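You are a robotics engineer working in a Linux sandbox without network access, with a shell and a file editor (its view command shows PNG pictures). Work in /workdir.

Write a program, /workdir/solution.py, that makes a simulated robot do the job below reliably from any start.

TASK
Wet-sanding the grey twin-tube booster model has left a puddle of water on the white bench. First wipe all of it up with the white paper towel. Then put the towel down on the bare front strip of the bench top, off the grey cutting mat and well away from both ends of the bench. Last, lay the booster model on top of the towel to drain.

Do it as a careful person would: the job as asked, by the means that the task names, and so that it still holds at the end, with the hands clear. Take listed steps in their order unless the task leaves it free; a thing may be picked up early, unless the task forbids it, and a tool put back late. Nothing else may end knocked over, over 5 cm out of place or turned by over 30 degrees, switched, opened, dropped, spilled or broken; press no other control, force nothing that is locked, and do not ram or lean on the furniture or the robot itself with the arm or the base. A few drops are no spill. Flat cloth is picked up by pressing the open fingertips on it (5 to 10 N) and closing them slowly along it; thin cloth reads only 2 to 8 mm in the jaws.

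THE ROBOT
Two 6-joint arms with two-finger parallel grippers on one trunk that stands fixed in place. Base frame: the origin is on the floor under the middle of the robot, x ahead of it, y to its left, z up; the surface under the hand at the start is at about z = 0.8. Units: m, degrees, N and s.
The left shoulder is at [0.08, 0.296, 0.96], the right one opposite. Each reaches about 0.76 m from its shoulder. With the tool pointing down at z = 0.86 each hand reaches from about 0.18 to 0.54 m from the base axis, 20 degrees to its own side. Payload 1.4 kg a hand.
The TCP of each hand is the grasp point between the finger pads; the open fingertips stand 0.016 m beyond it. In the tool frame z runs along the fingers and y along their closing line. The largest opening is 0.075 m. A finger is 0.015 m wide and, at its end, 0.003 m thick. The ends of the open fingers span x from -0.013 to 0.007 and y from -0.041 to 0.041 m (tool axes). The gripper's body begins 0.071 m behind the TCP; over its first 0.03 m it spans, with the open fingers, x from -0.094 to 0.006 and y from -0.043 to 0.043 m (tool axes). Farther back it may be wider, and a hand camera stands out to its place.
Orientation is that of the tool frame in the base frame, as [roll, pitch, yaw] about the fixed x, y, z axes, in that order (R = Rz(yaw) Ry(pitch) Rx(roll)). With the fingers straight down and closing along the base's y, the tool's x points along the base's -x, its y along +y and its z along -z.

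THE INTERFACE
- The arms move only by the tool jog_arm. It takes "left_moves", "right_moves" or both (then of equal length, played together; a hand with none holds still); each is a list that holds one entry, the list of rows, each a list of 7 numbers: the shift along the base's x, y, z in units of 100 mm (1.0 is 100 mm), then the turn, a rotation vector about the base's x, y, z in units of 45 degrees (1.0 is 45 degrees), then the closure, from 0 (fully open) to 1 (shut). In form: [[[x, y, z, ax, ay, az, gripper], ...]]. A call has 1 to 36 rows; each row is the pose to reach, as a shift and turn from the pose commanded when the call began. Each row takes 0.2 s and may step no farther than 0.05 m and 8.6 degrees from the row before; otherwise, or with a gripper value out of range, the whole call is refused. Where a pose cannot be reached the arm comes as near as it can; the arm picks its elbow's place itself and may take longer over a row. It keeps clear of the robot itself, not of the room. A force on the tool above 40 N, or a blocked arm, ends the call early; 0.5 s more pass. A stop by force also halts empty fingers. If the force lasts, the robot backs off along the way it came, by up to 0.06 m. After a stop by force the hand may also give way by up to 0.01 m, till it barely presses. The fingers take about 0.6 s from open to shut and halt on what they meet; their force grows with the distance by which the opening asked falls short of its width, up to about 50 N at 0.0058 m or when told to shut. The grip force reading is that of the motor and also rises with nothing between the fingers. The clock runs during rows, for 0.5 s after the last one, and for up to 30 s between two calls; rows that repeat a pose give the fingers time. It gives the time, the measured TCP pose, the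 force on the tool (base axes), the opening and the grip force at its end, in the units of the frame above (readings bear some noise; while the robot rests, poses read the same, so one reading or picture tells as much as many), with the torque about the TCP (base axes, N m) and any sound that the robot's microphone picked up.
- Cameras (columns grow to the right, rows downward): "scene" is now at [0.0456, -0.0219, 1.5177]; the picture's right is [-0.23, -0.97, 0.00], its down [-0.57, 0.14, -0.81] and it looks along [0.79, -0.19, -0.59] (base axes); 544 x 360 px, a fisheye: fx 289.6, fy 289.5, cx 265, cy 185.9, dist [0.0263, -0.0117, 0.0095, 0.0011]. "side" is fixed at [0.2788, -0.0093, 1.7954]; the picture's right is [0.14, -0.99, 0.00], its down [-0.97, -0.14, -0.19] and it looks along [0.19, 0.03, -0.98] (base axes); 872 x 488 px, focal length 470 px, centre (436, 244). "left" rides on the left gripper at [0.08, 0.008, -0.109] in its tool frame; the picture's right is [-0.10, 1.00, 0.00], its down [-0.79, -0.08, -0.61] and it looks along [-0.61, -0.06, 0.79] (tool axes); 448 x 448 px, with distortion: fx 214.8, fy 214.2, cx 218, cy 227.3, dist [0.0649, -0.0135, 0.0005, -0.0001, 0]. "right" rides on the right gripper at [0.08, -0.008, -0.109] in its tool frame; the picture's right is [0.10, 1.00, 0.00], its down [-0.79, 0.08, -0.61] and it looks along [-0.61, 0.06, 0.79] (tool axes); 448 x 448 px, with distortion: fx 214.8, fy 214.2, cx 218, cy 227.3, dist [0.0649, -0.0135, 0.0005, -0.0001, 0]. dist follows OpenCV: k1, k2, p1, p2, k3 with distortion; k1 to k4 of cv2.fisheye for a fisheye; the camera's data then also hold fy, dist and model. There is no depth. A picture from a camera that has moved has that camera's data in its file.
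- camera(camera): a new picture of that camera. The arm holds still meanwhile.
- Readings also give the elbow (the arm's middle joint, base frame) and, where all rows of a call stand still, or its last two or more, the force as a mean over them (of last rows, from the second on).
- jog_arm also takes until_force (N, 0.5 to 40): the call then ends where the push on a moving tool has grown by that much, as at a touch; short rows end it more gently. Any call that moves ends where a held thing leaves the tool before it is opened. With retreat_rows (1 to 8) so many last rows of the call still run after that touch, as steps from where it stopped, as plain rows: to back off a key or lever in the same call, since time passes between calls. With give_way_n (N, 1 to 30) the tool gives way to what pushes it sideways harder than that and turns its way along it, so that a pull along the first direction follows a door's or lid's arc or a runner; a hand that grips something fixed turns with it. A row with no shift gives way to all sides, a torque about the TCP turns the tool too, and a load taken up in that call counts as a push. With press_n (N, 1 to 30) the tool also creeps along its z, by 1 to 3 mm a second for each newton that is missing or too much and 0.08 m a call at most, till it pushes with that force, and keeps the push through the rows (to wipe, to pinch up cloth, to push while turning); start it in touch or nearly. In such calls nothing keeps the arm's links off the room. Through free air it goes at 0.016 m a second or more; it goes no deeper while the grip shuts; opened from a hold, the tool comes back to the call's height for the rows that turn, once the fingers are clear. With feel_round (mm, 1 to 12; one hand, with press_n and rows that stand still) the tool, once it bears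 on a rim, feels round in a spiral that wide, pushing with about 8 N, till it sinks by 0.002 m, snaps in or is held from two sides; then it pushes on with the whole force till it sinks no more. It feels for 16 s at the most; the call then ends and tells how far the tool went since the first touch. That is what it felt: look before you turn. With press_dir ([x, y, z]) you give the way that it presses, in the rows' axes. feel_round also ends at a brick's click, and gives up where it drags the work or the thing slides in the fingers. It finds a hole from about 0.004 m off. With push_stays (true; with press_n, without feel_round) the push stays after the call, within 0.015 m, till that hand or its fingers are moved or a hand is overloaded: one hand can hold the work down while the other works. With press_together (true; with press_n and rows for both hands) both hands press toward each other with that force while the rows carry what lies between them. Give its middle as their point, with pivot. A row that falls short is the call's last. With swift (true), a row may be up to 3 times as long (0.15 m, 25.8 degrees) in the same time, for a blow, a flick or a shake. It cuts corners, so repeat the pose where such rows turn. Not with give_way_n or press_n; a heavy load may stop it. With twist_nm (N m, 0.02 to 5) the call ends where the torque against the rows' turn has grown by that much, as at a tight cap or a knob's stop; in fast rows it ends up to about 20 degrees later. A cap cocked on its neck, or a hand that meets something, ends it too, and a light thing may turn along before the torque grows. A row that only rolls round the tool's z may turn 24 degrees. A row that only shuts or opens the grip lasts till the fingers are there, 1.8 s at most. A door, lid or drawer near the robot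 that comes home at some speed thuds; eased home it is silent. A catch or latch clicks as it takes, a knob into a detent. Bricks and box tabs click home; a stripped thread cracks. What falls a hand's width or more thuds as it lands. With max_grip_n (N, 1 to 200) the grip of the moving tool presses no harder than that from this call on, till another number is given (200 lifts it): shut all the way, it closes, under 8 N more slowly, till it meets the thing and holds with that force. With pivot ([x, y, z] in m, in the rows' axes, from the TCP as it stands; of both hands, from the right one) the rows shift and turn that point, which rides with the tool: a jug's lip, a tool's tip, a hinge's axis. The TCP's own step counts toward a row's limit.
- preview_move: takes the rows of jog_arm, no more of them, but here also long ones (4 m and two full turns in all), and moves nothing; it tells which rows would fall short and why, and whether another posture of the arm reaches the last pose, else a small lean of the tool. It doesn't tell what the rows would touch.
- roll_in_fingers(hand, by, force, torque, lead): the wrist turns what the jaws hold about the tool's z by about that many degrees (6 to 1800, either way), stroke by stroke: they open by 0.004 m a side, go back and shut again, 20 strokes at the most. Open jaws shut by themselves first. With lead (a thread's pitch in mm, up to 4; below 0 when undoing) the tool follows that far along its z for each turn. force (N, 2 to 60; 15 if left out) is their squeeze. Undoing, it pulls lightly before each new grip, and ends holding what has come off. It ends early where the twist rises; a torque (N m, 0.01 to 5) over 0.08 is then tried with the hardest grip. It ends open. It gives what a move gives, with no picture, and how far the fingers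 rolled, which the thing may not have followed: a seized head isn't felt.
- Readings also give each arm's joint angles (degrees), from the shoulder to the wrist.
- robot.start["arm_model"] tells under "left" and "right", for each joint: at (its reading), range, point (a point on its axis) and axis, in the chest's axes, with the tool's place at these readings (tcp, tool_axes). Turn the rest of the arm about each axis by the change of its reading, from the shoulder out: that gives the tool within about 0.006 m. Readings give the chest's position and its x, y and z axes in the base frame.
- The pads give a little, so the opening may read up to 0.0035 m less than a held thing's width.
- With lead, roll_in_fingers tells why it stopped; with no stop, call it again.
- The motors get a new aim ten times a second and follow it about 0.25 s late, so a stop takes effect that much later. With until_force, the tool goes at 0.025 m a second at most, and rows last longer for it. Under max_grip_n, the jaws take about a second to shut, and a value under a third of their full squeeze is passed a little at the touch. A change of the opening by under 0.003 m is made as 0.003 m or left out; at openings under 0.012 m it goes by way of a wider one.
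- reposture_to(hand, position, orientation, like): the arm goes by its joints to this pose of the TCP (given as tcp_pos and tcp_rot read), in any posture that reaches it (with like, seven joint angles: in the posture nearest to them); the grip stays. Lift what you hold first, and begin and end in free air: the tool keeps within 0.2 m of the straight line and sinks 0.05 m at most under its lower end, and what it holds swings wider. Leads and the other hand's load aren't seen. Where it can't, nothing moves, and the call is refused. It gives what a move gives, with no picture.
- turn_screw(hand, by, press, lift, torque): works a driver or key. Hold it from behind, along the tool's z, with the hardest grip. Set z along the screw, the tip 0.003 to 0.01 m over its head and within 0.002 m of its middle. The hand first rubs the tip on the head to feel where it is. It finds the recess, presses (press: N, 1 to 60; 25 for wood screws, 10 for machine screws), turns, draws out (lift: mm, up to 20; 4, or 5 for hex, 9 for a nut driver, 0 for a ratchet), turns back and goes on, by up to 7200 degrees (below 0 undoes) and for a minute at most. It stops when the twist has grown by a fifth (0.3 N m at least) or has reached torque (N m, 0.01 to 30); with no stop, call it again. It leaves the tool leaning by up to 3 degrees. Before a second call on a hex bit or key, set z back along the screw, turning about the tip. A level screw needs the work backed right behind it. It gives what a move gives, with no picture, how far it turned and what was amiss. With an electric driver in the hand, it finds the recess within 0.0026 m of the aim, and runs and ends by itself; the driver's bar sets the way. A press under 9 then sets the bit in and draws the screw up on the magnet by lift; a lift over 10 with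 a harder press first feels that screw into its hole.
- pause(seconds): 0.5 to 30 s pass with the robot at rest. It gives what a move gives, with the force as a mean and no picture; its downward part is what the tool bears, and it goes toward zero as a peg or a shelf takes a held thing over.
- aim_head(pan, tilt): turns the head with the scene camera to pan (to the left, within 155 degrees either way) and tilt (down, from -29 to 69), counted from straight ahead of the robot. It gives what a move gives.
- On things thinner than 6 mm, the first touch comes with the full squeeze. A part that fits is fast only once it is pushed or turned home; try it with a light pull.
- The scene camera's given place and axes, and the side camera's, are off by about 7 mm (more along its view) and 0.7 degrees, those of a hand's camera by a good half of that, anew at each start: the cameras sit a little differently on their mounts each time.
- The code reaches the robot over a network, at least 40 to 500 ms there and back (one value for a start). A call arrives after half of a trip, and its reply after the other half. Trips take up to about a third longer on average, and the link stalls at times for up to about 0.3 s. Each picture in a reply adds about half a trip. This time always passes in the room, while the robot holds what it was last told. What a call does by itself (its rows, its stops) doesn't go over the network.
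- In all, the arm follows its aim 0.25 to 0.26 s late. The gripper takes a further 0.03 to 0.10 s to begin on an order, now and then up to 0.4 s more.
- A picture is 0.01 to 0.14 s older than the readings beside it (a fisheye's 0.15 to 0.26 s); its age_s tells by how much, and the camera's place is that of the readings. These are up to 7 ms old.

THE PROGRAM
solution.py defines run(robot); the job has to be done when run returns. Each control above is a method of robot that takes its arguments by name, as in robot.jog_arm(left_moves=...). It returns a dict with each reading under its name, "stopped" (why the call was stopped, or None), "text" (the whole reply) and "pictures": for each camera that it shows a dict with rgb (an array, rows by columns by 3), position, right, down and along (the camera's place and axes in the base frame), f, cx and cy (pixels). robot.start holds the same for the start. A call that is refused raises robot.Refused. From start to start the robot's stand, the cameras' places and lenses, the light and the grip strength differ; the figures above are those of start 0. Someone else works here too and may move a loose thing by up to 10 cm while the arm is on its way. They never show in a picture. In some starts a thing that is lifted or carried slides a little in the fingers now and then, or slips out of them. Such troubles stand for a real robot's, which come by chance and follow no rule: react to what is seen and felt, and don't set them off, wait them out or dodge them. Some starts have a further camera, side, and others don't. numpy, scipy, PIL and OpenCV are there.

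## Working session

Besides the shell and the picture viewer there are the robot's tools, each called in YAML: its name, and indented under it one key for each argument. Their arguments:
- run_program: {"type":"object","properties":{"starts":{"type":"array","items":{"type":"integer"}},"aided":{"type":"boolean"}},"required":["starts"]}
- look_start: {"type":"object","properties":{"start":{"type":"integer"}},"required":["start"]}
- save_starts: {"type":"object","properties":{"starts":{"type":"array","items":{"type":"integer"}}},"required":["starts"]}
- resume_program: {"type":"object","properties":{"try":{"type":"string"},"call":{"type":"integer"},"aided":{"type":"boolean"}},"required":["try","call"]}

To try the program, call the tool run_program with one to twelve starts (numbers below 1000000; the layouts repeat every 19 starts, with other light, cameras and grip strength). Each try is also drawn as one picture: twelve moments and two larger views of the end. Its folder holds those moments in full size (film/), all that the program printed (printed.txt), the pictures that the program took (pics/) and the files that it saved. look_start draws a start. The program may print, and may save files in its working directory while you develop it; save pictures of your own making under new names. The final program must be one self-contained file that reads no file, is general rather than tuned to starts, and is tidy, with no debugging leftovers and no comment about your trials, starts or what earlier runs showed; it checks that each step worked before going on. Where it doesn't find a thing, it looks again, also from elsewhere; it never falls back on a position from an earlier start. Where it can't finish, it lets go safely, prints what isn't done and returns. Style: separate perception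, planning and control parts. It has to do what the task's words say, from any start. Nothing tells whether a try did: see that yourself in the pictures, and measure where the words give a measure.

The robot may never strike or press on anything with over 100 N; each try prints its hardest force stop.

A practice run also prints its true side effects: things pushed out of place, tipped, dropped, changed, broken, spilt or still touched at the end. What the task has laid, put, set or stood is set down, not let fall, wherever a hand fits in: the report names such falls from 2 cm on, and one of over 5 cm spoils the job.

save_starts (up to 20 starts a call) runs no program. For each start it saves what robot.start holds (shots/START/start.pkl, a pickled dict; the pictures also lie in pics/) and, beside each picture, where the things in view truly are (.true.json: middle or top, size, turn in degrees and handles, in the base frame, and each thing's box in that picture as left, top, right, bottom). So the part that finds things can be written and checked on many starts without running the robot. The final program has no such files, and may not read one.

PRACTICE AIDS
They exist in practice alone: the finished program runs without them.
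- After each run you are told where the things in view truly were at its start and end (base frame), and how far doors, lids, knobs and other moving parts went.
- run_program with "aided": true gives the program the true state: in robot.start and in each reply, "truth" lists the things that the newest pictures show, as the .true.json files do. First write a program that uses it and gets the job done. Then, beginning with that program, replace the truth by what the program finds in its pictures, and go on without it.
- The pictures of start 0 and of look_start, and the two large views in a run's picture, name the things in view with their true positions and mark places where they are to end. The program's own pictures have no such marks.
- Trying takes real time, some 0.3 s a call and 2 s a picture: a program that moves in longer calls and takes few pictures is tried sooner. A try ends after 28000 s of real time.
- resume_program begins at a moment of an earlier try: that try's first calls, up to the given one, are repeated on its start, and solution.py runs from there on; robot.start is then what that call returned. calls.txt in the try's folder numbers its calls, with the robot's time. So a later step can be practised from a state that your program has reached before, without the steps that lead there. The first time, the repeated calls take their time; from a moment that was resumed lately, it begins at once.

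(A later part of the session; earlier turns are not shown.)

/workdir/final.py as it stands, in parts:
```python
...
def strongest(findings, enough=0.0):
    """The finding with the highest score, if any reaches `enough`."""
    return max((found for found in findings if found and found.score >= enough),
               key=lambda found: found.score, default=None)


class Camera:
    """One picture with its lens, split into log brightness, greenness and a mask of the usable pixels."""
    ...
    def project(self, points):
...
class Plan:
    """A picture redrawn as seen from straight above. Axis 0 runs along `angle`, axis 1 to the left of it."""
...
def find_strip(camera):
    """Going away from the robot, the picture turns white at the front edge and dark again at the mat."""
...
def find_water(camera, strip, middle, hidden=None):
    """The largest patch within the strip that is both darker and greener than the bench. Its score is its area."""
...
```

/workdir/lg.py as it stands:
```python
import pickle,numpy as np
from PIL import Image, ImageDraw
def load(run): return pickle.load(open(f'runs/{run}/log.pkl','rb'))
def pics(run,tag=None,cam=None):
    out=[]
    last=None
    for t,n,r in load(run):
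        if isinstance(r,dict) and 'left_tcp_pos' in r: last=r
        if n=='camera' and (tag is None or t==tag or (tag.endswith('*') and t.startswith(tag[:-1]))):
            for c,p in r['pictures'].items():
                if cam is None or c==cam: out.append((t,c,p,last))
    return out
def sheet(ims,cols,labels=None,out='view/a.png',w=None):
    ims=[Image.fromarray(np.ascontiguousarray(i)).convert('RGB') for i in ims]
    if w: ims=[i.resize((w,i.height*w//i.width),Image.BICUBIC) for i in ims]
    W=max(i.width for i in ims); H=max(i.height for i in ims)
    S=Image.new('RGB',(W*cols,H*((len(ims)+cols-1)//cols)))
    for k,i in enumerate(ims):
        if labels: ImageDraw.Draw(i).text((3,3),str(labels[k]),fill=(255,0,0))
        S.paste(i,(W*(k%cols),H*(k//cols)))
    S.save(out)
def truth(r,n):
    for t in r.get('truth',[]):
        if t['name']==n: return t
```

run_program:
  starts: [300,301,302,303,304,305,306,307,308,309,310,311]

```text
start 300: the program ran to its end; ended at 145 s after 81 calls; force stops 0; side effects: none; picture: runs/051_start300/film.png
truly, at the start (base frame, m): paper towel middle [0.61, -0.16, 0.802], its own corners [[0.475, -0.246, 0.803], [0.754, -0.229, 0.803], [0.745, -0.074, 0.802], [0.466, -0.091, 0.803]], 100% lying open; bench front top [0.345, -0.05, 0.8], turned -90.0 degrees; twin booster model middle [0.603, 0.046, 0.818], turned -126.0 degrees; display base middle [0.58, -0.325, 0.81], turned -90.0 degrees; unpainted model wing middle [0.55, 0.375, 0.802], turned -95.0 degrees; black clamp handle middle [0.625, 0.305, 0.807], turned to -0.0 degrees (shut 0.0, open 40.0); spring clamp middle [0.637, 0.317, 0.807], turned -52.0 degrees; curled sandpaper middle [0.66, 0.023, 0.804], its own corners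 [[0.66, 0.052, 0.802], [0.634, 0.012, 0.802], [0.661, -0.006, 0.802], [0.687, 0.035, 0.802]], 100% lying open; stirring stick middle [0.515, 0.47, 0.801], turned -87.0 degrees; cutting mat middle [0.672, 0.001, 0.801], turned -90.0 degrees; flat sandpaper middle [0.656, 0.301, 0.8], its own corners [[0.629, 0.316, 0.8], [0.651, 0.271, 0.8], [0.682, 0.286, 0.8], [0.66, 0.331, 0.8]], 100% lying open; wide brush middle [0.593, -0.417, 0.804], turned 1.0 degrees
truly, at the end (base frame, m): paper towel middle [0.31, 0.016, 0.801], its own corners [[0.351, -0.121, 0.8], [0.361, 0.148, 0.809], [0.255, 0.135, 0.8], [0.263, -0.1, 0.81]], 55% lying open; bench front top [0.345, -0.05, 0.8], turned -90.0 degrees; twin booster model middle [0.316, 0.012, 0.817], turned -88.0 degrees; stirring stick middle [0.515, 0.47, 0.801], turned -87.0 degrees; unpainted model wing middle [0.55, 0.375, 0.802], turned -95.0 degrees; paint shaker plug middle [0.35, 0.803, 0.88], turned 0.0 degrees; paint shaker cord middle [0.466, 0.704, 0.807]; coarse sanding stick middle [0.575, 0.52, 0.804], turned -93.0 degrees; wide brush middle [0.593, -0.417, 0.804], turned 1.0 degrees; booth fan switch middle [0.604, -0.536, 0.831], turned to -13.0 degrees (shut -13.0, open 13.0); round brush middle [0.601, -0.444, 0.804], turned 4.0 degrees; display base middle [0.58, -0.325, 0.81], turned -90.0 degrees; shaker switch middle [0.598, 0.566, 0.832], turned to -13.0 degrees (shut -13.0, open 13.0); fine brush middle [0.61, -0.477, 0.804], turned 7.0 degrees; booth light switch middle [0.604, -0.564, 0.831], turned to -13.0 degrees (shut -13.0, open 13.0); reflector lamp plug middle [0.465, 0.803, 0.88], turned 0.0 degrees
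truly, parts that move: black clamp handle turns from 0 (shut) to 40 (open) degrees: -0 at the start, -0 to -0 on the way, -0 at the end; booth fan switch turns from -13 (shut) to 13 (open) degrees: -13 at the start, -13 to -13 on the way, -13 at the end; shaker switch turns from -13 (shut) to 13 (open) degrees: -13 at the start, -13 to -13 on the way, -13 at the end; booth light switch turns from -13 (shut) to 13 (open) degrees: -13 at the start, -13 to -13 on the way, -13 at the end; vice jaw slides from 0 (shut) to 80 (open) mm: 0 at the start, 0 to 0 on the way, 0 at the end; vice screw bar turns from 0 (shut) to 200 (open) degrees: 0 at the start, 0 to 0 on the way, 0 at the end
Done.

start 301: the program ran to its end; ended at 148 s after 76 calls; force stops 0; side effects: none; picture: runs/051_start301/film.png
truly, at the start (base frame, m): paper towel middle [0.61, -0.11, 0.802], its own corners [[0.475, -0.196, 0.803], [0.754, -0.179, 0.803], [0.745, -0.024, 0.802], [0.466, -0.041, 0.803]], 100% lying open; bench front top [0.345, 0.0, 0.8], turned -90.0 degrees; twin booster model middle [0.603, 0.096, 0.818], turned -126.0 degrees; display base middle [0.58, -0.275, 0.81], turned -90.0 degrees; wide brush middle [0.593, -0.367, 0.804], turned 1.0 degrees; unpainted model wing middle [0.55, 0.425, 0.802], turned -95.0 degrees; round brush middle [0.601, -0.394, 0.804], turned 4.0 degrees; black clamp handle middle [0.625, 0.355, 0.807], turned to -0.0 degrees (shut 0.0, open 40.0); curled sandpaper middle [0.66, 0.073, 0.804], its own corners [[0.66, 0.102, 0.802], [0.634, 0.062, 0.802], [0.661, 0.044, 0.802], [0.687, 0.085, 0.802]], 100% lying open; cutting mat middle [0.672, 0.051, 0.801], turned -90.0 degrees
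truly, at the end (base frame, m): paper towel middle [0.309, 0.072, 0.801], its own corners [[0.347, -0.058, 0.8], [0.365, 0.199, 0.8], [0.262, 0.181, 0.8], [0.256, -0.041, 0.8]], 52% lying open; bench front top [0.345, 0.0, 0.8], turned -90.0 degrees; twin booster model middle [0.317, 0.085, 0.817], turned -93.0 degrees; stirring stick middle [0.515, 0.52, 0.801], turned -87.0 degrees; unpainted model wing middle [0.55, 0.425, 0.802], turned -95.0 degrees; vice jaw middle [0.282, -0.79, 0.85], slid to 0.0 (shut 0.0, open 0.08); vice screw bar middle [0.195, -0.79, 0.846], turned to 0.0 degrees (shut 0.0, open 200.0); booth fan switch middle [0.604, -0.486, 0.831], turned to -13.0 degrees (shut -13.0, open 13.0); coarse sanding stick middle [0.575, 0.57, 0.804], turned -93.0 degrees; round brush middle [0.601, -0.394, 0.804], turned 4.0 degrees; fine brush middle [0.61, -0.427, 0.804], turned 7.0 degrees; wide brush middle [0.593, -0.367, 0.804], turned 1.0 degrees; shaker switch middle [0.598, 0.616, 0.832], turned to -13.0 degrees (shut -13.0, open 13.0); display base middle [0.58, -0.275, 0.81], turned -90.0 degrees; paint shaker cord middle [0.466, 0.754, 0.807]; black clamp handle middle [0.625, 0.355, 0.807], turned to -0.0 degrees (shut 0.0, open 40.0)
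truly, parts that move: black clamp handle turns from 0 (shut) to 40 (open) degrees: -0 at the start, -0 to -0 on the way, -0 at the end; vice jaw slides from 0 (shut) to 80 (open) mm: 0 at the start, 0 to 0 on the way, 0 at the end; vice screw bar turns from 0 (shut) to 200 (open) degrees: 0 at the start, 0 to 0 on the way, 0 at the end; booth fan switch turns from -13 (shut) to 13 (open) degrees: -13 at the start, -13 to -13 on the way, -13 at the end; booth light switch turns from -13 (shut) to 13 (open) degrees: -13 at the start, -13 to -13 on the way, -13 at the end; shaker switch turns from -13 (shut) to 13 (open) degrees: -13 at the start, -13 to -13 on the way, -13 at the end
Done.

start 302: the program ran to its end; ended at 191 s after 108 calls; force stops 0; side effects: none; picture: runs/051_start302/film.png
truly, at the start (base frame, m): paper towel middle [0.61, -0.11, 0.802], its own corners [[0.475, -0.196, 0.803], [0.754, -0.179, 0.803], [0.745, -0.024, 0.802], [0.466, -0.041, 0.803]], 100% lying open; bench front top [0.345, 0.0, 0.8], turned -90.0 degrees; twin booster model middle [0.603, 0.097, 0.818], turned -126.0 degrees; display base middle [0.58, -0.275, 0.81], turned -90.0 degrees
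truly, at the end (base frame, m): paper towel middle [0.306, 0.05, 0.801], its own corners [[0.336, -0.083, 0.8], [0.371, 0.167, 0.801], [0.267, 0.18, 0.8], [0.254, -0.069, 0.806]], 50% lying open; bench front top [0.345, 0.0, 0.8], turned -90.0 degrees; twin booster model middle [0.306, 0.055, 0.817], turned -90.0 degrees; stirring stick middle [0.515, 0.52, 0.801], turned -87.0 degrees; unpainted model wing middle [0.55, 0.425, 0.802], turned -95.0 degrees; vice jaw middle [0.282, -0.79, 0.85], slid to 0.0 (shut 0.0, open 0.08); booth fan switch middle [0.604, -0.486, 0.831], turned to -13.0 degrees (shut -13.0, open 13.0); booth light switch middle [0.604, -0.514, 0.831], turned to -13.0 degrees (shut -13.0, open 13.0); coarse sanding stick middle [0.575, 0.57, 0.804], turned -93.0 degrees; round brush middle [0.601, -0.394, 0.804], turned 4.0 degrees; fine brush middle [0.61, -0.427, 0.804], turned 7.0 degrees; wide brush middle [0.593, -0.366, 0.804], turned 1.0 degrees; display base middle [0.58, -0.275, 0.81], turned -90.0 degrees; paint shaker cord middle [0.466, 0.754, 0.807]; shaker switch middle [0.598, 0.616, 0.832], turned to -13.0 degrees (shut -13.0, open 13.0); paint shaker plug middle [0.35, 0.853, 0.88], turned 0.0 degrees
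truly, parts that move: vice jaw slides from 0 (shut) to 80 (open) mm: 0 at the start, 0 to 0 on the way, 0 at the end; vice screw bar turns from 0 (shut) to 200 (open) degrees: 0 at the start, 0 to 0 on the way, 0 at the end; booth fan switch turns from -13 (shut) to 13 (open) degrees: -13 at the start, -13 to -13 on the way, -13 at the end; booth light switch turns from -13 (shut) to 13 (open) degrees: -13 at the start, -13 to -13 on the way, -13 at the end; shaker switch turns from -13 (shut) to 13 (open) degrees: -13 at the start, -13 to -13 on the way, -13 at the end; black clamp handle turns from 0 (shut) to 40 (open) degrees: -0 at the start, -0 to -0 on the way, -0 at the end
Done.

start 303: the program ran to its end; ended at 170 s after 87 calls; force stops 0; side effects: none; picture: runs/051_start303/film.png
truly, at the start (base frame, m): paper towel middle [0.61, -0.11, 0.802], its own corners [[0.475, -0.196, 0.803], [0.754, -0.179, 0.803], [0.745, -0.024, 0.802], [0.466, -0.041, 0.803]], 100% lying open; bench front top [0.345, 0.0, 0.8], turned -90.0 degrees; twin booster model middle [0.603, 0.096, 0.818], turned -126.0 degrees; display base middle [0.58, -0.275, 0.81], turned -90.0 degrees
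truly, at the end (base frame, m): paper towel middle [0.306, 0.057, 0.801], its own corners [[0.372, -0.065, 0.8], [0.367, 0.182, 0.801], [0.266, 0.187, 0.8], [0.264, -0.057, 0.811]], 52% lying open; bench front top [0.345, 0.0, 0.8], turned -90.0 degrees; twin booster model middle [0.312, 0.062, 0.817], turned -89.0 degrees; stirring stick middle [0.515, 0.52, 0.801], turned -87.0 degrees; unpainted model wing middle [0.55, 0.425, 0.802], turned -95.0 degrees; vice jaw middle [0.282, -0.79, 0.85], slid to 0.0 (shut 0.0, open 0.08); vice screw bar middle [0.195, -0.79, 0.846], turned to 0.0 degrees (shut 0.0, open 200.0); booth fan switch middle [0.604, -0.486, 0.831], turned to -13.0 degrees (shut -13.0, open 13.0); coarse sanding stick middle [0.575, 0.57, 0.804], turned -93.0 degrees; round brush middle [0.601, -0.394, 0.804], turned 4.0 degrees; fine brush middle [0.61, -0.427, 0.804], turned 7.0 degrees; wide brush middle [0.593, -0.367, 0.804], turned 1.0 degrees; paint shaker cord middle [0.466, 0.754, 0.807]; display base middle [0.58, -0.275, 0.81], turned -90.0 degrees; paint shaker plug middle [0.35, 0.853, 0.88], turned 0.0 degrees; black clamp handle middle [0.625, 0.355, 0.807], turned to -0.0 degrees (shut 0.0, open 40.0)
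truly, parts that move: vice jaw slides from 0 (shut) to 80 (open) mm: 0 at the start, 0 to 0 on the way, 0 at the end; vice screw bar turns from 0 (shut) to 200 (open) degrees: 0 at the start, 0 to 0 on the way, 0 at the end; booth fan switch turns from -13 (shut) to 13 (open) degrees: -13 at the start, -13 to -13 on the way, -13 at the end; booth light switch turns from -13 (shut) to 13 (open) degrees: -13 at the start, -13 to -13 on the way, -13 at the end; black clamp handle turns from 0 (shut) to 40 (open) degrees: -0 at the start, -0 to -0 on the way, -0 at the end; shaker switch turns from -13 (shut) to 13 (open) degrees: -13 at the start, -13 to -13 on the way, -13 at the end
Done.

start 304: the program ran to its end; ended at 193 s after 82 calls; force stops 0; side effects: none; picture: runs/051_start304/film.png
truly, at the start (base frame, m): paper towel middle [0.61, -0.06, 0.802], its own corners [[0.475, -0.146, 0.803], [0.754, -0.129, 0.803], [0.745, 0.026, 0.802], [0.466, 0.009, 0.803]], 100% lying open; bench front top [0.345, 0.05, 0.8], turned -90.0 degrees; twin booster model middle [0.603, 0.146, 0.818], turned -126.0 degrees; unpainted model wing middle [0.55, 0.475, 0.802], turned -95.0 degrees; black clamp handle middle [0.625, 0.405, 0.807], turned to -0.0 degrees (shut 0.0, open 40.0); curled sandpaper middle [0.66, 0.123, 0.804], its own corners [[0.66, 0.152, 0.802], [0.634, 0.112, 0.802], [0.661, 0.094, 0.802], [0.687, 0.135, 0.802]], 100% lying open; display base middle [0.58, -0.225, 0.81], turned -90.0 degrees; spring clamp middle [0.637, 0.417, 0.807], turned -52.0 degrees; cutting mat middle [0.672, 0.101, 0.801], turned -90.0 degrees; flat sandpaper middle [0.656, 0.401, 0.8], its own corners [[0.629, 0.416, 0.8], [0.651, 0.371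, 0.8], [0.682, 0.386, 0.8], [0.66, 0.431, 0.8]], 100% lying open; stirring stick middle [0.515, 0.57, 0.801], turned -87.0 degrees
truly, at the end (base frame, m): paper towel middle [0.315, 0.125, 0.801], its own corners [[0.376, -0.005, 0.8], [0.341, 0.253, 0.8], [0.254, 0.236, 0.8], [0.263, 0.008, 0.803]], 51% lying open; bench front top [0.345, 0.05, 0.8], turned -90.0 degrees; twin booster model middle [0.323, 0.13, 0.817], turned -86.0 degrees; vice jaw middle [0.282, -0.74, 0.85], slid to 0.0 (shut 0.0, open 0.08); stirring stick middle [0.515, 0.57, 0.801], turned -87.0 degrees; unpainted model wing middle [0.55, 0.475, 0.802], turned -95.0 degrees; booth fan switch middle [0.604, -0.436, 0.831], turned to -13.0 degrees (shut -13.0, open 13.0); booth light switch middle [0.604, -0.464, 0.831], turned to -13.0 degrees (shut -13.0, open 13.0); fine brush middle [0.61, -0.377, 0.804], turned 7.0 degrees; round brush middle [0.601, -0.344, 0.804], turned 4.0 degrees; wide brush middle [0.593, -0.317, 0.804], turned 1.0 degrees; coarse sanding stick middle [0.575, 0.62, 0.804], turned -93.0 degrees; black clamp handle middle [0.625, 0.405, 0.807], turned to -0.0 degrees (shut 0.0, open 40.0); display base middle [0.58, -0.225, 0.81], turned -90.0 degrees; spring clamp middle [0.637, 0.417, 0.807], turned -52.0 degrees; shaker switch middle [0.598, 0.666, 0.832], turned to -13.0 degrees (shut -13.0, open 13.0)
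truly, parts that move: black clamp handle turns from 0 (shut) to 40 (open) degrees: -0 at the start, -0 to -0 on the way, -0 at the end; vice jaw slides from 0 (shut) to 80 (open) mm: 0 at the start, 0 to 0 on the way, 0 at the end; vice screw bar turns from 0 (shut) to 200 (open) degrees: 0 at the start, 0 to 0 on the way, 0 at the end; booth fan switch turns from -13 (shut) to 13 (open) degrees: -13 at the start, -13 to -13 on the way, -13 at the end; booth light switch turns from -13 (shut) to 13 (open) degrees: -13 at the start, -13 to -13 on the way, -13 at the end; shaker switch turns from -13 (shut) to 13 (open) degrees: -13 at the start, -13 to -13 on the way, -13 at the end
Done.

start 305: the program ran to its end; ended at 180 s after 79 calls; force stops 0; side effects: none; picture: runs/051_start305/film.png
truly, at the start (base frame, m): paper towel middle [0.61, -0.16, 0.802], its own corners [[0.475, -0.246, 0.803], [0.754, -0.229, 0.803], [0.745, -0.074, 0.802], [0.466, -0.091, 0.803]], 100% lying open; bench front top [0.345, -0.05, 0.8], turned -90.0 degrees; twin booster model middle [0.603, 0.046, 0.818], turned -126.0 degrees; display base middle [0.58, -0.325, 0.81], turned -90.0 degrees; unpainted model wing middle [0.55, 0.375, 0.802], turned -95.0 degrees; black clamp handle middle [0.625, 0.305, 0.807], turned to -0.0 degrees (shut 0.0, open 40.0); curled sandpaper middle [0.66, 0.023, 0.804], its own corners [[0.66, 0.052, 0.802], [0.634, 0.012, 0.802], [0.661, -0.006, 0.802], [0.687, 0.035, 0.802]], 100% lying open; cutting mat middle [0.672, 0.001, 0.801], turned -90.0 degrees; spring clamp middle [0.637, 0.317, 0.807], turned -52.0 degrees; flat sandpaper middle [0.656, 0.301, 0.8], its own corners [[0.629, 0.316, 0.8], [0.651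, 0.271, 0.8], [0.682, 0.286, 0.8], [0.66, 0.331, 0.8]], 100% lying open; stirring stick middle [0.515, 0.47, 0.801], turned -87.0 degrees
truly, at the end (base frame, m): paper towel middle [0.302, 0.017, 0.801], its own corners [[0.34, -0.092, 0.8], [0.366, 0.136, 0.801], [0.249, 0.134, 0.8], [0.246, -0.086, 0.808]], 47% lying open; bench front top [0.345, -0.05, 0.8], turned -90.0 degrees; twin booster model middle [0.313, 0.04, 0.817], turned -98.0 degrees; stirring stick middle [0.515, 0.47, 0.801], turned -87.0 degrees; unpainted model wing middle [0.55, 0.375, 0.802], turned -95.0 degrees; paint shaker plug middle [0.35, 0.803, 0.88], turned 0.0 degrees; paint shaker cord middle [0.466, 0.704, 0.807]; coarse sanding stick middle [0.575, 0.52, 0.804], turned -93.0 degrees; shaker switch middle [0.598, 0.566, 0.832], turned to -13.0 degrees (shut -13.0, open 13.0); booth fan switch middle [0.604, -0.536, 0.831], turned to -13.0 degrees (shut -13.0, open 13.0); wide brush middle [0.593, -0.417, 0.804], turned 1.0 degrees; round brush middle [0.601, -0.444, 0.804], turned 4.0 degrees; display base middle [0.58, -0.325, 0.81], turned -90.0 degrees; fine brush middle [0.61, -0.477, 0.804], turned 7.0 degrees; vice jaw middle [0.282, -0.84, 0.85], slid to 0.0 (shut 0.0, open 0.08); vice screw bar middle [0.195, -0.84, 0.846], turned to 0.0 degrees (shut 0.0, open 200.0)
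truly, parts that move: black clamp handle turns from 0 (shut) to 40 (open) degrees: -0 at the start, -0 to -0 on the way, -0 at the end; shaker switch turns from -13 (shut) to 13 (open) degrees: -13 at the start, -13 to -13 on the way, -13 at the end; vice jaw slides from 0 (shut) to 80 (open) mm: 0 at the start, 0 to 0 on the way, 0 at the end; vice screw bar turns from 0 (shut) to 200 (open) degrees: 0 at the start, 0 to 0 on the way, 0 at the end; booth fan switch turns from -13 (shut) to 13 (open) degrees: -13 at the start, -13 to -13 on the way, -13 at the end; booth light switch turns from -13 (shut) to 13 (open) degrees: -13 at the start, -13 to -13 on the way, -13 at the end
Done.

start 306: the program ran to its end; ended at 174 s after 90 calls; force stops 0; side effects: none; picture: runs/051_start306/film.png
truly, at the start (base frame, m): paper towel middle [0.61, -0.11, 0.802], its own corners [[0.475, -0.196, 0.803], [0.754, -0.179, 0.803], [0.745, -0.024, 0.802], [0.466, -0.041, 0.803]], 100% lying open; bench front top [0.345, 0.0, 0.8], turned -90.0 degrees; twin booster model middle [0.603, 0.096, 0.818], turned -126.0 degrees; curled sandpaper middle [0.66, 0.073, 0.804], its own corners [[0.66, 0.102, 0.802], [0.634, 0.062, 0.802], [0.661, 0.044, 0.802], [0.687, 0.085, 0.802]], 100% lying open; unpainted model wing middle [0.55, 0.425, 0.802], turned -95.0 degrees; display base middle [0.58, -0.275, 0.81], turned -90.0 degrees; black clamp handle middle [0.625, 0.355, 0.807], turned to -0.0 degrees (shut 0.0, open 40.0); cutting mat middle [0.672, 0.051, 0.801], turned -90.0 degrees; spring clamp middle [0.637, 0.367, 0.807], turned -52.0 degrees
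truly, at the end (base frame, m): paper towel middle [0.308, 0.075, 0.801], its own corners [[0.345, -0.048, 0.8], [0.362, 0.202, 0.813], [0.262, 0.204, 0.8], [0.267, -0.053, 0.806]], 50% lying open; bench front top [0.345, 0.0, 0.8], turned -90.0 degrees; twin booster model middle [0.313, 0.095, 0.817], turned -91.0 degrees; stirring stick middle [0.515, 0.52, 0.801], turned -87.0 degrees; unpainted model wing middle [0.55, 0.425, 0.802], turned -95.0 degrees; vice jaw middle [0.282, -0.79, 0.85], slid to 0.0 (shut 0.0, open 0.08); booth fan switch middle [0.604, -0.486, 0.831], turned to -13.0 degrees (shut -13.0, open 13.0); vice screw bar middle [0.195, -0.79, 0.846], turned to 0.0 degrees (shut 0.0, open 200.0); booth light switch middle [0.604, -0.514, 0.831], turned to -13.0 degrees (shut -13.0, open 13.0); coarse sanding stick middle [0.575, 0.57, 0.804], turned -93.0 degrees; round brush middle [0.601, -0.394, 0.804], turned 4.0 degrees; fine brush middle [0.61, -0.427, 0.804], turned 7.0 degrees; wide brush middle [0.593, -0.367, 0.804], turned 1.0 degrees; display base middle [0.58, -0.275, 0.81], turned -90.0 degrees; paint shaker cord middle [0.466, 0.754, 0.807]; shaker switch middle [0.598, 0.616, 0.832], turned to -13.0 degrees (shut -13.0, open 13.0)
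truly, parts that move: black clamp handle turns from 0 (shut) to 40 (open) degrees: -0 at the start, -0 to -0 on the way, -0 at the end; vice jaw slides from 0 (shut) to 80 (open) mm: 0 at the start, 0 to 0 on the way, 0 at the end; vice screw bar turns from 0 (shut) to 200 (open) degrees: 0 at the start, 0 to 0 on the way, 0 at the end; booth fan switch turns from -13 (shut) to 13 (open) degrees: -13 at the start, -13 to -13 on the way, -13 at the end; booth light switch turns from -13 (shut) to 13 (open) degrees: -13 at the start, -13 to -13 on the way, -13 at the end; shaker switch turns from -13 (shut) to 13 (open) degrees: -13 at the start, -13 to -13 on the way, -13 at the end
Done.

start 307: the program ran to its end; ended at 182 s after 93 calls; force stops 0; side effects: none; picture: runs/051_start307/film.png
truly, at the start (base frame, m): paper towel middle [0.61, -0.06, 0.802], its own corners [[0.475, -0.146, 0.803], [0.754, -0.129, 0.803], [0.745, 0.026, 0.802], [0.466, 0.009, 0.803]], 100% lying open; bench front top [0.345, 0.05, 0.8], turned -90.0 degrees; twin booster model middle [0.603, 0.146, 0.818], turned -126.0 degrees; unpainted model wing middle [0.55, 0.475, 0.802], turned -95.0 degrees; black clamp handle middle [0.625, 0.405, 0.807], turned to -0.0 degrees (shut 0.0, open 40.0); curled sandpaper middle [0.66, 0.123, 0.804], its own corners [[0.66, 0.152, 0.802], [0.634, 0.112, 0.802], [0.661, 0.094, 0.802], [0.687, 0.135, 0.802]], 100% lying open; display base middle [0.58, -0.225, 0.81], turned -90.0 degrees; spring clamp middle [0.637, 0.417, 0.807], turned -52.0 degrees; cutting mat middle [0.672, 0.101, 0.801], turned -90.0 degrees; flat sandpaper middle [0.656, 0.401, 0.8], its own corners [[0.629, 0.416, 0.8], [0.651, 0.371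, 0.8], [0.682, 0.386, 0.8], [0.66, 0.431, 0.8]], 100% lying open; stirring stick middle [0.515, 0.57, 0.801], turned -87.0 degrees
truly, at the end (base frame, m): paper towel middle [0.304, 0.113, 0.801], its own corners [[0.326, -0.021, 0.8], [0.372, 0.238, 0.801], [0.257, 0.233, 0.8], [0.254, -0.001, 0.81]], 53% lying open; bench front top [0.345, 0.05, 0.8], turned -90.0 degrees; twin booster model middle [0.313, 0.129, 0.817], turned -95.0 degrees; vice jaw middle [0.282, -0.74, 0.85], slid to 0.0 (shut 0.0, open 0.08); vice screw bar middle [0.195, -0.74, 0.846], turned to 0.0 degrees (shut 0.0, open 200.0); stirring stick middle [0.515, 0.57, 0.801], turned -87.0 degrees; unpainted model wing middle [0.55, 0.475, 0.802], turned -95.0 degrees; booth light switch middle [0.604, -0.464, 0.831], turned to -13.0 degrees (shut -13.0, open 13.0); booth fan switch middle [0.604, -0.436, 0.831], turned to -13.0 degrees (shut -13.0, open 13.0); fine brush middle [0.61, -0.377, 0.804], turned 7.0 degrees; round brush middle [0.601, -0.344, 0.804], turned 4.0 degrees; coarse sanding stick middle [0.575, 0.62, 0.804], turned -93.0 degrees; wide brush middle [0.593, -0.317, 0.804], turned 1.0 degrees; black clamp handle middle [0.625, 0.405, 0.807], turned to -0.0 degrees (shut 0.0, open 40.0); spring clamp middle [0.637, 0.417, 0.807], turned -52.0 degrees; display base middle [0.58, -0.225, 0.81], turned -90.0 degrees
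truly, parts that move: black clamp handle turns from 0 (shut) to 40 (open) degrees: -0 at the start, -0 to -0 on the way, -0 at the end; vice jaw slides from 0 (shut) to 80 (open) mm: 0 at the start, 0 to 0 on the way, 0 at the end; vice screw bar turns from 0 (shut) to 200 (open) degrees: 0 at the start, 0 to 0 on the way, 0 at the end; booth light switch turns from -13 (shut) to 13 (open) degrees: -13 at the start, -13 to -13 on the way, -13 at the end; booth fan switch turns from -13 (shut) to 13 (open) degrees: -13 at the start, -13 to -13 on the way, -13 at the end; shaker switch turns from -13 (shut) to 13 (open) degrees: -13 at the start, -13 to -13 on the way, -13 at the end
Done.

start 308: the program ran to its end; ended at 145 s after 79 calls; force stops 0; side effects: none; picture: runs/051_start308/film.png
truly, at the start (base frame, m): paper towel middle [0.61, -0.16, 0.802], its own corners [[0.475, -0.246, 0.803], [0.754, -0.229, 0.803], [0.745, -0.074, 0.802], [0.466, -0.091, 0.803]], 100% lying open; bench front top [0.345, -0.05, 0.8], turned -90.0 degrees; twin booster model middle [0.603, 0.046, 0.818], turned -126.0 degrees; display base middle [0.58, -0.325, 0.81], turned -90.0 degrees; curled sandpaper middle [0.66, 0.023, 0.804], its own corners [[0.66, 0.052, 0.802], [0.634, 0.012, 0.802], [0.661, -0.006, 0.802], [0.687, 0.035, 0.802]], 100% lying open; cutting mat middle [0.672, 0.001, 0.801], turned -90.0 degrees
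truly, at the end (base frame, m): paper towel middle [0.307, 0.011, 0.801], its own corners [[0.342, -0.12, 0.802], [0.364, 0.132, 0.8], [0.267, 0.127, 0.8], [0.254, -0.107, 0.8]], 48% lying open; bench front top [0.345, -0.05, 0.8], turned -90.0 degrees; twin booster model middle [0.317, 0.003, 0.817], turned -95.0 degrees; stirring stick middle [0.515, 0.47, 0.801], turned -87.0 degrees; unpainted model wing middle [0.55, 0.375, 0.802], turned -95.0 degrees; paint shaker plug middle [0.35, 0.803, 0.88], turned 0.0 degrees; paint shaker cord middle [0.466, 0.704, 0.807]; coarse sanding stick middle [0.575, 0.52, 0.804], turned -93.0 degrees; wide brush middle [0.593, -0.417, 0.804], turned 1.0 degrees; shaker switch middle [0.598, 0.566, 0.832], turned to -13.0 degrees (shut -13.0, open 13.0); booth fan switch middle [0.604, -0.536, 0.831], turned to -13.0 degrees (shut -13.0, open 13.0); round brush middle [0.601, -0.444, 0.804], turned 4.0 degrees; display base middle [0.58, -0.325, 0.81], turned -90.0 degrees; fine brush middle [0.61, -0.477, 0.804], turned 7.0 degrees; vice jaw middle [0.282, -0.84, 0.85], slid to 0.0 (shut 0.0, open 0.08); black clamp handle middle [0.625, 0.305, 0.807], turned to -0.0 degrees (shut 0.0, open 40.0)
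truly, parts that move: shaker switch turns from -13 (shut) to 13 (open) degrees: -13 at the start, -13 to -13 on the way, -13 at the end; vice jaw slides from 0 (shut) to 80 (open) mm: 0 at the start, 0 to 0 on the way, 0 at the end; vice screw bar turns from 0 (shut) to 200 (open) degrees: 0 at the start, 0 to 0 on the way, 0 at the end; booth fan switch turns from -13 (shut) to 13 (open) degrees: -13 at the start, -13 to -13 on the way, -13 at the end; booth light switch turns from -13 (shut) to 13 (open) degrees: -13 at the start, -13 to -13 on the way, -13 at the end; black clamp handle turns from 0 (shut) to 40 (open) degrees: -0 at the start, -0 to -0 on the way, -0 at the end
Done.

start 309: the program ran to its end; ended at 144 s after 76 calls; force stops 0; side effects: none; picture: runs/051_start309/film.png
truly, at the start (base frame, m): paper towel middle [0.61, -0.11, 0.802], its own corners [[0.475, -0.196, 0.803], [0.754, -0.179, 0.803], [0.745, -0.024, 0.802], [0.466, -0.041, 0.803]], 100% lying open; bench front top [0.345, 0.0, 0.8], turned -90.0 degrees; twin booster model middle [0.603, 0.096, 0.818], turned -126.0 degrees; unpainted model wing middle [0.55, 0.425, 0.802], turned -95.0 degrees; black clamp handle middle [0.625, 0.355, 0.807], turned to -0.0 degrees (shut 0.0, open 40.0); flat sandpaper middle [0.656, 0.351, 0.8], its own corners [[0.629, 0.366, 0.8], [0.651, 0.321, 0.8], [0.682, 0.336, 0.8], [0.66, 0.381, 0.8]], 100% lying open; curled sandpaper middle [0.66, 0.073, 0.804], its own corners [[0.66, 0.102, 0.802], [0.634, 0.062, 0.802], [0.661, 0.044, 0.802], [0.687, 0.085, 0.802]], 100% lying open; stirring stick middle [0.515, 0.52, 0.801], turned -87.0 degrees; cutting mat middle [0.672, 0.051, 0.801], turned -90.0 degrees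; display base middle [0.58, -0.275, 0.81], turned -90.0 degrees
truly, at the end (base frame, m): paper towel middle [0.295, 0.073, 0.801], its own corners [[0.348, -0.052, 0.8], [0.342, 0.204, 0.801], [0.249, 0.191, 0.8], [0.255, -0.049, 0.8]], 49% lying open; bench front top [0.345, 0.0, 0.8], turned -90.0 degrees; twin booster model middle [0.301, 0.084, 0.817], turned -89.0 degrees; stirring stick middle [0.515, 0.52, 0.801], turned -87.0 degrees; unpainted model wing middle [0.55, 0.425, 0.802], turned -95.0 degrees; vice jaw middle [0.282, -0.79, 0.85], slid to 0.0 (shut 0.0, open 0.08); vice screw bar middle [0.195, -0.79, 0.846], turned to 0.0 degrees (shut 0.0, open 200.0); booth fan switch middle [0.604, -0.486, 0.831], turned to -13.0 degrees (shut -13.0, open 13.0); booth light switch middle [0.604, -0.514, 0.831], turned to -13.0 degrees (shut -13.0, open 13.0); coarse sanding stick middle [0.575, 0.57, 0.804], turned -93.0 degrees; round brush middle [0.601, -0.394, 0.804], turned 4.0 degrees; fine brush middle [0.61, -0.427, 0.804], turned 7.0 degrees; wide brush middle [0.593, -0.367, 0.804], turned 1.0 degrees; shaker switch middle [0.598, 0.616, 0.832], turned to -13.0 degrees (shut -13.0, open 13.0); display base middle [0.58, -0.275, 0.81], turned -90.0 degrees; paint shaker cord middle [0.466, 0.754, 0.807]
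truly, parts that move: black clamp handle turns from 0 (shut) to 40 (open) degrees: -0 at the start, -0 to -0 on the way, -0 at the end; vice jaw slides from 0 (shut) to 80 (open) mm: 0 at the start, 0 to 0 on the way, 0 at the end; vice screw bar turns from 0 (shut) to 200 (open) degrees: 0 at the start, 0 to 0 on the way, 0 at the end; booth fan switch turns from -13 (shut) to 13 (open) degrees: -13 at the start, -13 to -13 on the way, -13 at the end; booth light switch turns from -13 (shut) to 13 (open) degrees: -13 at the start, -13 to -13 on the way, -13 at the end; shaker switch turns from -13 (shut) to 13 (open) degrees: -13 at the start, -13 to -13 on the way, -13 at the end
Done.

start 310: the program ran to its end; ended at 180 s after 87 calls; force stops 0; side effects: none; picture: runs/051_start310/film.png
truly, at the start (base frame, m): paper towel middle [0.61, -0.06, 0.802], its own corners [[0.475, -0.146, 0.803], [0.754, -0.129, 0.803], [0.745, 0.026, 0.802], [0.466, 0.009, 0.803]], 100% lying open; bench front top [0.345, 0.05, 0.8], turned -90.0 degrees; twin booster model middle [0.603, 0.146, 0.818], turned -126.0 degrees; display base middle [0.58, -0.225, 0.81], turned -90.0 degrees; curled sandpaper middle [0.66, 0.123, 0.804], its own corners [[0.66, 0.152, 0.802], [0.634, 0.112, 0.802], [0.661, 0.094, 0.802], [0.687, 0.135, 0.802]], 100% lying open; cutting mat middle [0.672, 0.101, 0.801], turned -90.0 degrees; wide brush middle [0.593, -0.317, 0.804], turned 1.0 degrees
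truly, at the end (base frame, m): paper towel middle [0.32, 0.135, 0.801], its own corners [[0.385, 0.019, 0.8], [0.363, 0.269, 0.801], [0.27, 0.256, 0.8], [0.3, -0.001, 0.8]], 47% lying open; bench front top [0.345, 0.05, 0.8], turned -90.0 degrees; twin booster model middle [0.327, 0.14, 0.817], turned -87.0 degrees; vice jaw middle [0.282, -0.74, 0.85], slid to 0.0 (shut 0.0, open 0.08); vice screw bar middle [0.195, -0.74, 0.846], turned to 0.0 degrees (shut 0.0, open 200.0); stirring stick middle [0.515, 0.57, 0.801], turned -87.0 degrees; unpainted model wing middle [0.55, 0.475, 0.802], turned -95.0 degrees; booth fan switch middle [0.604, -0.436, 0.831], turned to -13.0 degrees (shut -13.0, open 13.0); fine brush middle [0.61, -0.377, 0.804], turned 7.0 degrees; coarse sanding stick middle [0.575, 0.62, 0.804], turned -93.0 degrees; round brush middle [0.601, -0.344, 0.804], turned 4.0 degrees; wide brush middle [0.593, -0.317, 0.804], turned 1.0 degrees; black clamp handle middle [0.625, 0.405, 0.807], turned to -0.0 degrees (shut 0.0, open 40.0); spring clamp middle [0.637, 0.417, 0.807], turned -52.0 degrees; shaker switch middle [0.598, 0.666, 0.832], turned to -13.0 degrees (shut -13.0, open 13.0)
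truly, parts that move: vice jaw slides from 0 (shut) to 80 (open) mm: 0 at the start, 0 to 0 on the way, 0 at the end; vice screw bar turns from 0 (shut) to 200 (open) degrees: 0 at the start, 0 to 0 on the way, 0 at the end; booth fan switch turns from -13 (shut) to 13 (open) degrees: -13 at the start, -13 to -13 on the way, -13 at the end; booth light switch turns from -13 (shut) to 13 (open) degrees: -13 at the start, -13 to -13 on the way, -13 at the end; black clamp handle turns from 0 (shut) to 40 (open) degrees: -0 at the start, -0 to -0 on the way, -0 at the end; shaker switch turns from -13 (shut) to 13 (open) degrees: -13 at the start, -13 to -13 on the way, -13 at the end
Done.

start 311: the program ran to its end; ended at 150 s after 87 calls; force stops 0; side effects: none; picture: runs/051_start311/film.png
truly, at the start (base frame, m): paper towel middle [0.61, -0.16, 0.802], its own corners [[0.475, -0.246, 0.803], [0.754, -0.229, 0.803], [0.745, -0.074, 0.802], [0.466, -0.091, 0.803]], 100% lying open; bench front top [0.345, -0.05, 0.8], turned -90.0 degrees; twin booster model middle [0.603, 0.046, 0.818], turned -126.0 degrees; display base middle [0.58, -0.325, 0.81], turned -90.0 degrees; unpainted model wing middle [0.55, 0.375, 0.802], turned -95.0 degrees; black clamp handle middle [0.625, 0.305, 0.807], turned to -0.0 degrees (shut 0.0, open 40.0); spring clamp middle [0.637, 0.317, 0.807], turned -52.0 degrees; curled sandpaper middle [0.66, 0.023, 0.804], its own corners [[0.66, 0.052, 0.802], [0.634, 0.012, 0.802], [0.661, -0.006, 0.802], [0.687, 0.035, 0.802]], 100% lying open; flat sandpaper middle [0.656, 0.301, 0.8], its own corners [[0.629, 0.316, 0.8], [0.651, 0.271, 0.8], [0.682, 0.286, 0.8], [0.66, 0.331, 0.8]], 100% lying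 open; stirring stick middle [0.515, 0.47, 0.801], turned -87.0 degrees; cutting mat middle [0.672, 0.001, 0.801], turned -90.0 degrees; wide brush middle [0.593, -0.417, 0.804], turned 1.0 degrees
truly, at the end (base frame, m): paper towel middle [0.309, 0.018, 0.801], its own corners [[0.331, -0.109, 0.8], [0.347, 0.153, 0.8], [0.256, 0.134, 0.8], [0.252, -0.092, 0.803]], 53% lying open; bench front top [0.345, -0.05, 0.8], turned -90.0 degrees; twin booster model middle [0.316, 0.03, 0.817], turned -92.0 degrees; stirring stick middle [0.515, 0.47, 0.801], turned -87.0 degrees; unpainted model wing middle [0.55, 0.375, 0.802], turned -95.0 degrees; paint shaker plug middle [0.35, 0.803, 0.88], turned 0.0 degrees; coarse sanding stick middle [0.575, 0.52, 0.804], turned -93.0 degrees; paint shaker cord middle [0.466, 0.704, 0.807]; wide brush middle [0.593, -0.417, 0.804], turned 1.0 degrees; booth fan switch middle [0.604, -0.536, 0.831], turned to -13.0 degrees (shut -13.0, open 13.0); round brush middle [0.601, -0.444, 0.804], turned 4.0 degrees; display base middle [0.58, -0.325, 0.81], turned -90.0 degrees; fine brush middle [0.61, -0.477, 0.804], turned 7.0 degrees; shaker switch middle [0.598, 0.566, 0.832], turned to -13.0 degrees (shut -13.0, open 13.0); booth light switch middle [0.604, -0.564, 0.831], turned to -13.0 degrees (shut -13.0, open 13.0); vice jaw middle [0.282, -0.84, 0.85], slid to 0.0 (shut 0.0, open 0.08)
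truly, parts that move: black clamp handle turns from 0 (shut) to 40 (open) degrees: -0 at the start, -0 to -0 on the way, -0 at the end; booth fan switch turns from -13 (shut) to 13 (open) degrees: -13 at the start, -13 to -13 on the way, -13 at the end; shaker switch turns from -13 (shut) to 13 (open) degrees: -13 at the start, -13 to -13 on the way, -13 at the end; booth light switch turns from -13 (shut) to 13 (open) degrees: -13 at the start, -13 to -13 on the way, -13 at the end; vice jaw slides from 0 (shut) to 80 (open) mm: 0 at the start, 0 to 0 on the way, 0 at the end; vice screw bar turns from 0 (shut) to 200 (open) degrees: 0 at the start, 0 to 0 on the way, 0 at the end
Done.
```

```bash
cd /workdir && ls runs/051_start302 runs/051_start302/pics runs/051_start302/film | head -90; cut -c1-150 runs/051_start302/calls.txt | sed -n 1,112p
```

```text
runs/051_start302:
calls.txt
film
film.png
pics
printed.txt
solution.py

runs/051_start302/film:
00_0s.png
01_6s.png
02_23s.png
03_38s.png
04_56s.png
05_75s.png
06_91s.png
07_113s.png
08_137s.png
09_160s.png
10_180s.png
11_191s.png

runs/051_start302/pics:
000_left.json
000_left.png
000_right.json
000_right.png
000_scene.json
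000_scene.png
000_side.json
000_side.png
003_left.json
003_left.png
004_right.json
004_right.png
007_scene.json
007_scene.png
008_side.json
008_side.png
009_scene.json
009_scene.png
010_side.json
010_side.png
013_right.json
013_right.png
016_right.json
016_right.png
026_scene.json
026_scene.png
027_side.json
027_side.png
030_right.json
030_right.png
033_right.json
033_right.png
048_scene.json
048_scene.png
049_side.json
049_side.png
052_left.json
052_left.png
055_left.json
055_left.png
085_left.json
085_left.png
086_right.json
086_right.png
095_left.json
095_left.png
104_scene.json
104_scene.png
105_side.json
105_side.png
106_scene.json
106_scene.png
107_side.json
107_side.png
111_left.json
111_left.png
114_left.json
114_left.png
118_left.json
118_left.png
131_scene.json
131_scene.png
132_side.json
132_side.png
1 2.4 s jog_arm
2 4.0 s jog_arm
3 4.1 s camera
4 4.2 s camera
5 5.5 s aim_head
6 5.6 s camera
7 5.7 s camera
8 5.9 s camera
9 6.0 s camera
10 7.2 s preview_move
11 10.2 s jog_arm
12 10.3 s camera
13 11.7 s jog_arm
14 11.8 s camera
15 13.1 s jog_arm
16 16.1 s jog_arm
17 17.2 s jog_arm
18 21.8 s jog_arm
19 23.2 s jog_arm
20 24.4 s jog_arm
21 27.1 s jog_arm
22 27.2 s camera
23 27.3 s camera
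24 28.5 s preview_move
25 31.5 s jog_arm
26 31.6 s camera
27 33.1 s jog_arm
28 33.2 s camera
29 34.5 s jog_arm
30 37.5 s jog_arm
31 38.5 s jog_arm
32 39.5 s jog_arm
33 40.5 s jog_arm
34 41.5 s jog_arm
35 42.5 s jog_arm
36 43.5 s jog_arm
37 47.5 s jog_arm
38 48.9 s jog_arm
39 56.0 s jog_arm
40 56.3 s camera
41 56.5 s camera
42 56.8 s preview_move
43 60.2 s jog_arm
44 60.3 s camera
45 61.6 s jog_arm
46 61.7 s camera
47 63.0 s jog_arm
48 66.0 s jog_arm
49 67.0 s jog_arm
50 68.0 s jog_arm
51 69.0 s jog_arm
52 70.0 s jog_arm
53 71.2 s jog_arm
54 74.6 s jog_arm
55 76.0 s jog_arm
56 78.8 s jog_arm
57 82.0 s jog_arm
58 86.6 s jog_arm
59 90.6 s jog_arm
60 95.2 s pause
61 99.5 s jog_arm
62 101.5 s jog_arm
63 106.1 s jog_arm
64 110.9 s jog_arm
65 113.5 s pause
66 117.9 s jog_arm
67 119.7 s jog_arm
68 119.8 s camera
69 119.9 s camera
70 120.7 s jog_arm
71 125.3 s jog_arm
72 130.1 s jog_arm
73 132.7 s pause
74 137.1 s jog_arm
75 138.7 s jog_arm
76 138.8 s camera
77 143.4 s jog_arm
78 149.8 s jog_arm
79 153.4 s pause
80 155.2 s jog_arm
81 156.4 s jog_arm
82 159.6 s jog_arm
83 159.6 s camera
84 159.8 s camera
85 160.0 s camera
86 160.2 s camera
87 161.3 s preview_move
88 161.4 s preview_move
89 165.8 s jog_arm
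90 165.9 s camera
91 166.1 s preview_move
92 167.7 s jog_arm
93 167.8 s camera
94 167.9 s preview_move
95 170.9 s jog_arm
96 171.0 s camera
97 172.1 s jog_arm
98 175.1 s jog_arm
99 176.7 s jog_arm
100 176.8 s preview_move
101 180.4 s jog_arm
102 183.4 s jog_arm
103 184.3 s jog_arm
104 185.9 s jog_arm
105 187.7 s jog_arm
106 191.1 s jog_arm
107 191.2 s camera
108 191.4 s camera
```

```bash
cd /workdir && cat > chk.py <<'E'
import sys,glob,json,os,numpy as np,cv2
from PIL import Image
from final import *
import lg
def load(f):
    p=json.load(open(f[:-4]+'.json')); p['rgb']=np.array(Image.open(f).convert('RGB')); return p
def view(p,y,enh):
    cam=Camera(p); pl=Plan(cam,np.array([0.36,y,.8]),(0.12,0.17),0.0016)
    if enh:
        b=pl.bright; ok=(pl.usable>.99).astype(np.float32)
        b=cv2.GaussianBlur(b,(0,0),.7)-cv2.GaussianBlur(b*ok,(0,0),10)/cv2.GaussianBlur(ok,(0,0),10).clip(1e-3)
        return (np.clip(150+b*900,0,255)*ok).astype(np.uint8)[::-1,::-1]
    return cv2.remap(p['rgb'],cam.project(pl.points).astype(np.float32),None,cv2.INTER_CUBIC)[::-1,::-1]
ims=[];lab=[]
for run in sorted(sum((glob.glob('runs/'+a+'*') for a in sys.argv[1:]),[])):
    F=sorted(glob.glob(run+'/pics/*.png')); name=lambda f:os.path.basename(f)[4:-4]
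    top='side' if any(name(f)=='side' for f in F) else 'scene'
    T=[f for f in F if name(f)==top]
    # the drop check: the left camera seen from the wiping pose
    H=[f for f in F if name(f) in('left','right')]
    def wiping(f):
        p=json.load(open(f[:-4]+'.json')); return 0.95<p['position'][2]<1.12 and p['position'][0]>0.3 and f<T[-2] and f>T[3]
    W=[f for f in H if wiping(f)]
    after=[t for t in T if t>W[-1]]
    y={0:0}.get(1,None); p0=load(T[1]); y=float(np.clip(load(W[-1])['position'][1],-1,1))
    st=find_strip(Camera(load([f for f in F if name(f)=='scene'][1]))); w=None
    for t in (T[1],[f for f in F if name(f)=='scene'][1]):
        w=w or strongest([find_water(Camera(load(t)),st,0.1)],8e-4)
    y=(w.place[1] if w else 0.13)-0.04
    ims+=[view(p0,y,1),view(load(W[-1]),y,1),view(load(after[0]),y,1),view(load(T[-1]),y,0)]
    lab+=[run[-3:]+' before '+top,'last drop check '+name(W[-1]),'put down','end']
lg.sheet(ims,8,lab)
E
python chk.py 051
```

```text
(no output)
```

View /workdir/view/a.png

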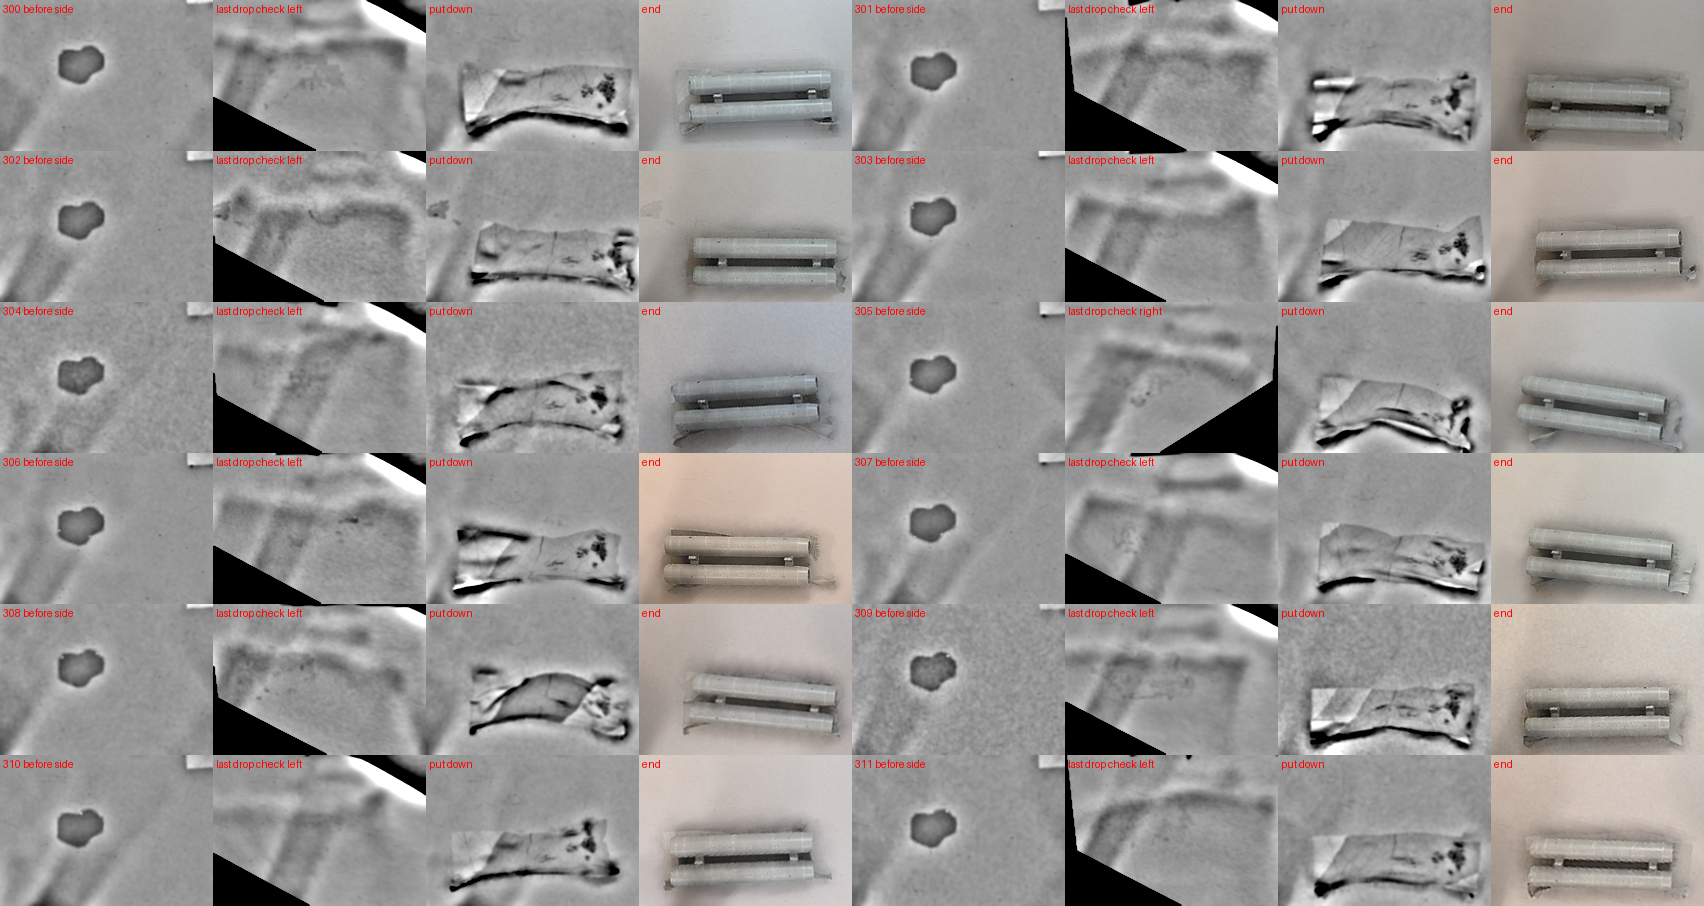

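```bash
cd /workdir && cat > t3.py <<'E'
import glob,json,os,numpy as np,cv2
from PIL import Image
from final import *
import lg
def load(f):
    p=json.load(open(f[:-4]+'.json')); p['rgb']=np.array(Image.open(f).convert('RGB')); return p
ims=[];lab=[]
for n in '000_side 008_side 049_side 085_left 095_left 105_side 132_side 007_scene 104_scene 111_left'.split():
    p=load(f'runs/051_start302/pics/{n}.png'); cam=Camera(p); pl=Plan(cam,np.array([0.37,0.24,.8]),(0.09,0.09),0.0006)
    im=cv2.remap(p['rgb'],cam.project(pl.points).astype(np.float32),None,cv2.INTER_CUBIC)[::-1,::-1].astype(float)
    m=np.median(im[im.sum(2)>100],axis=0); ims.append(np.clip((im-m)*3+170,0,255).astype(np.uint8)); lab.append(n)
lg.sheet(ims,5,lab)
E
python t3.py
```

```text
(no output)
```

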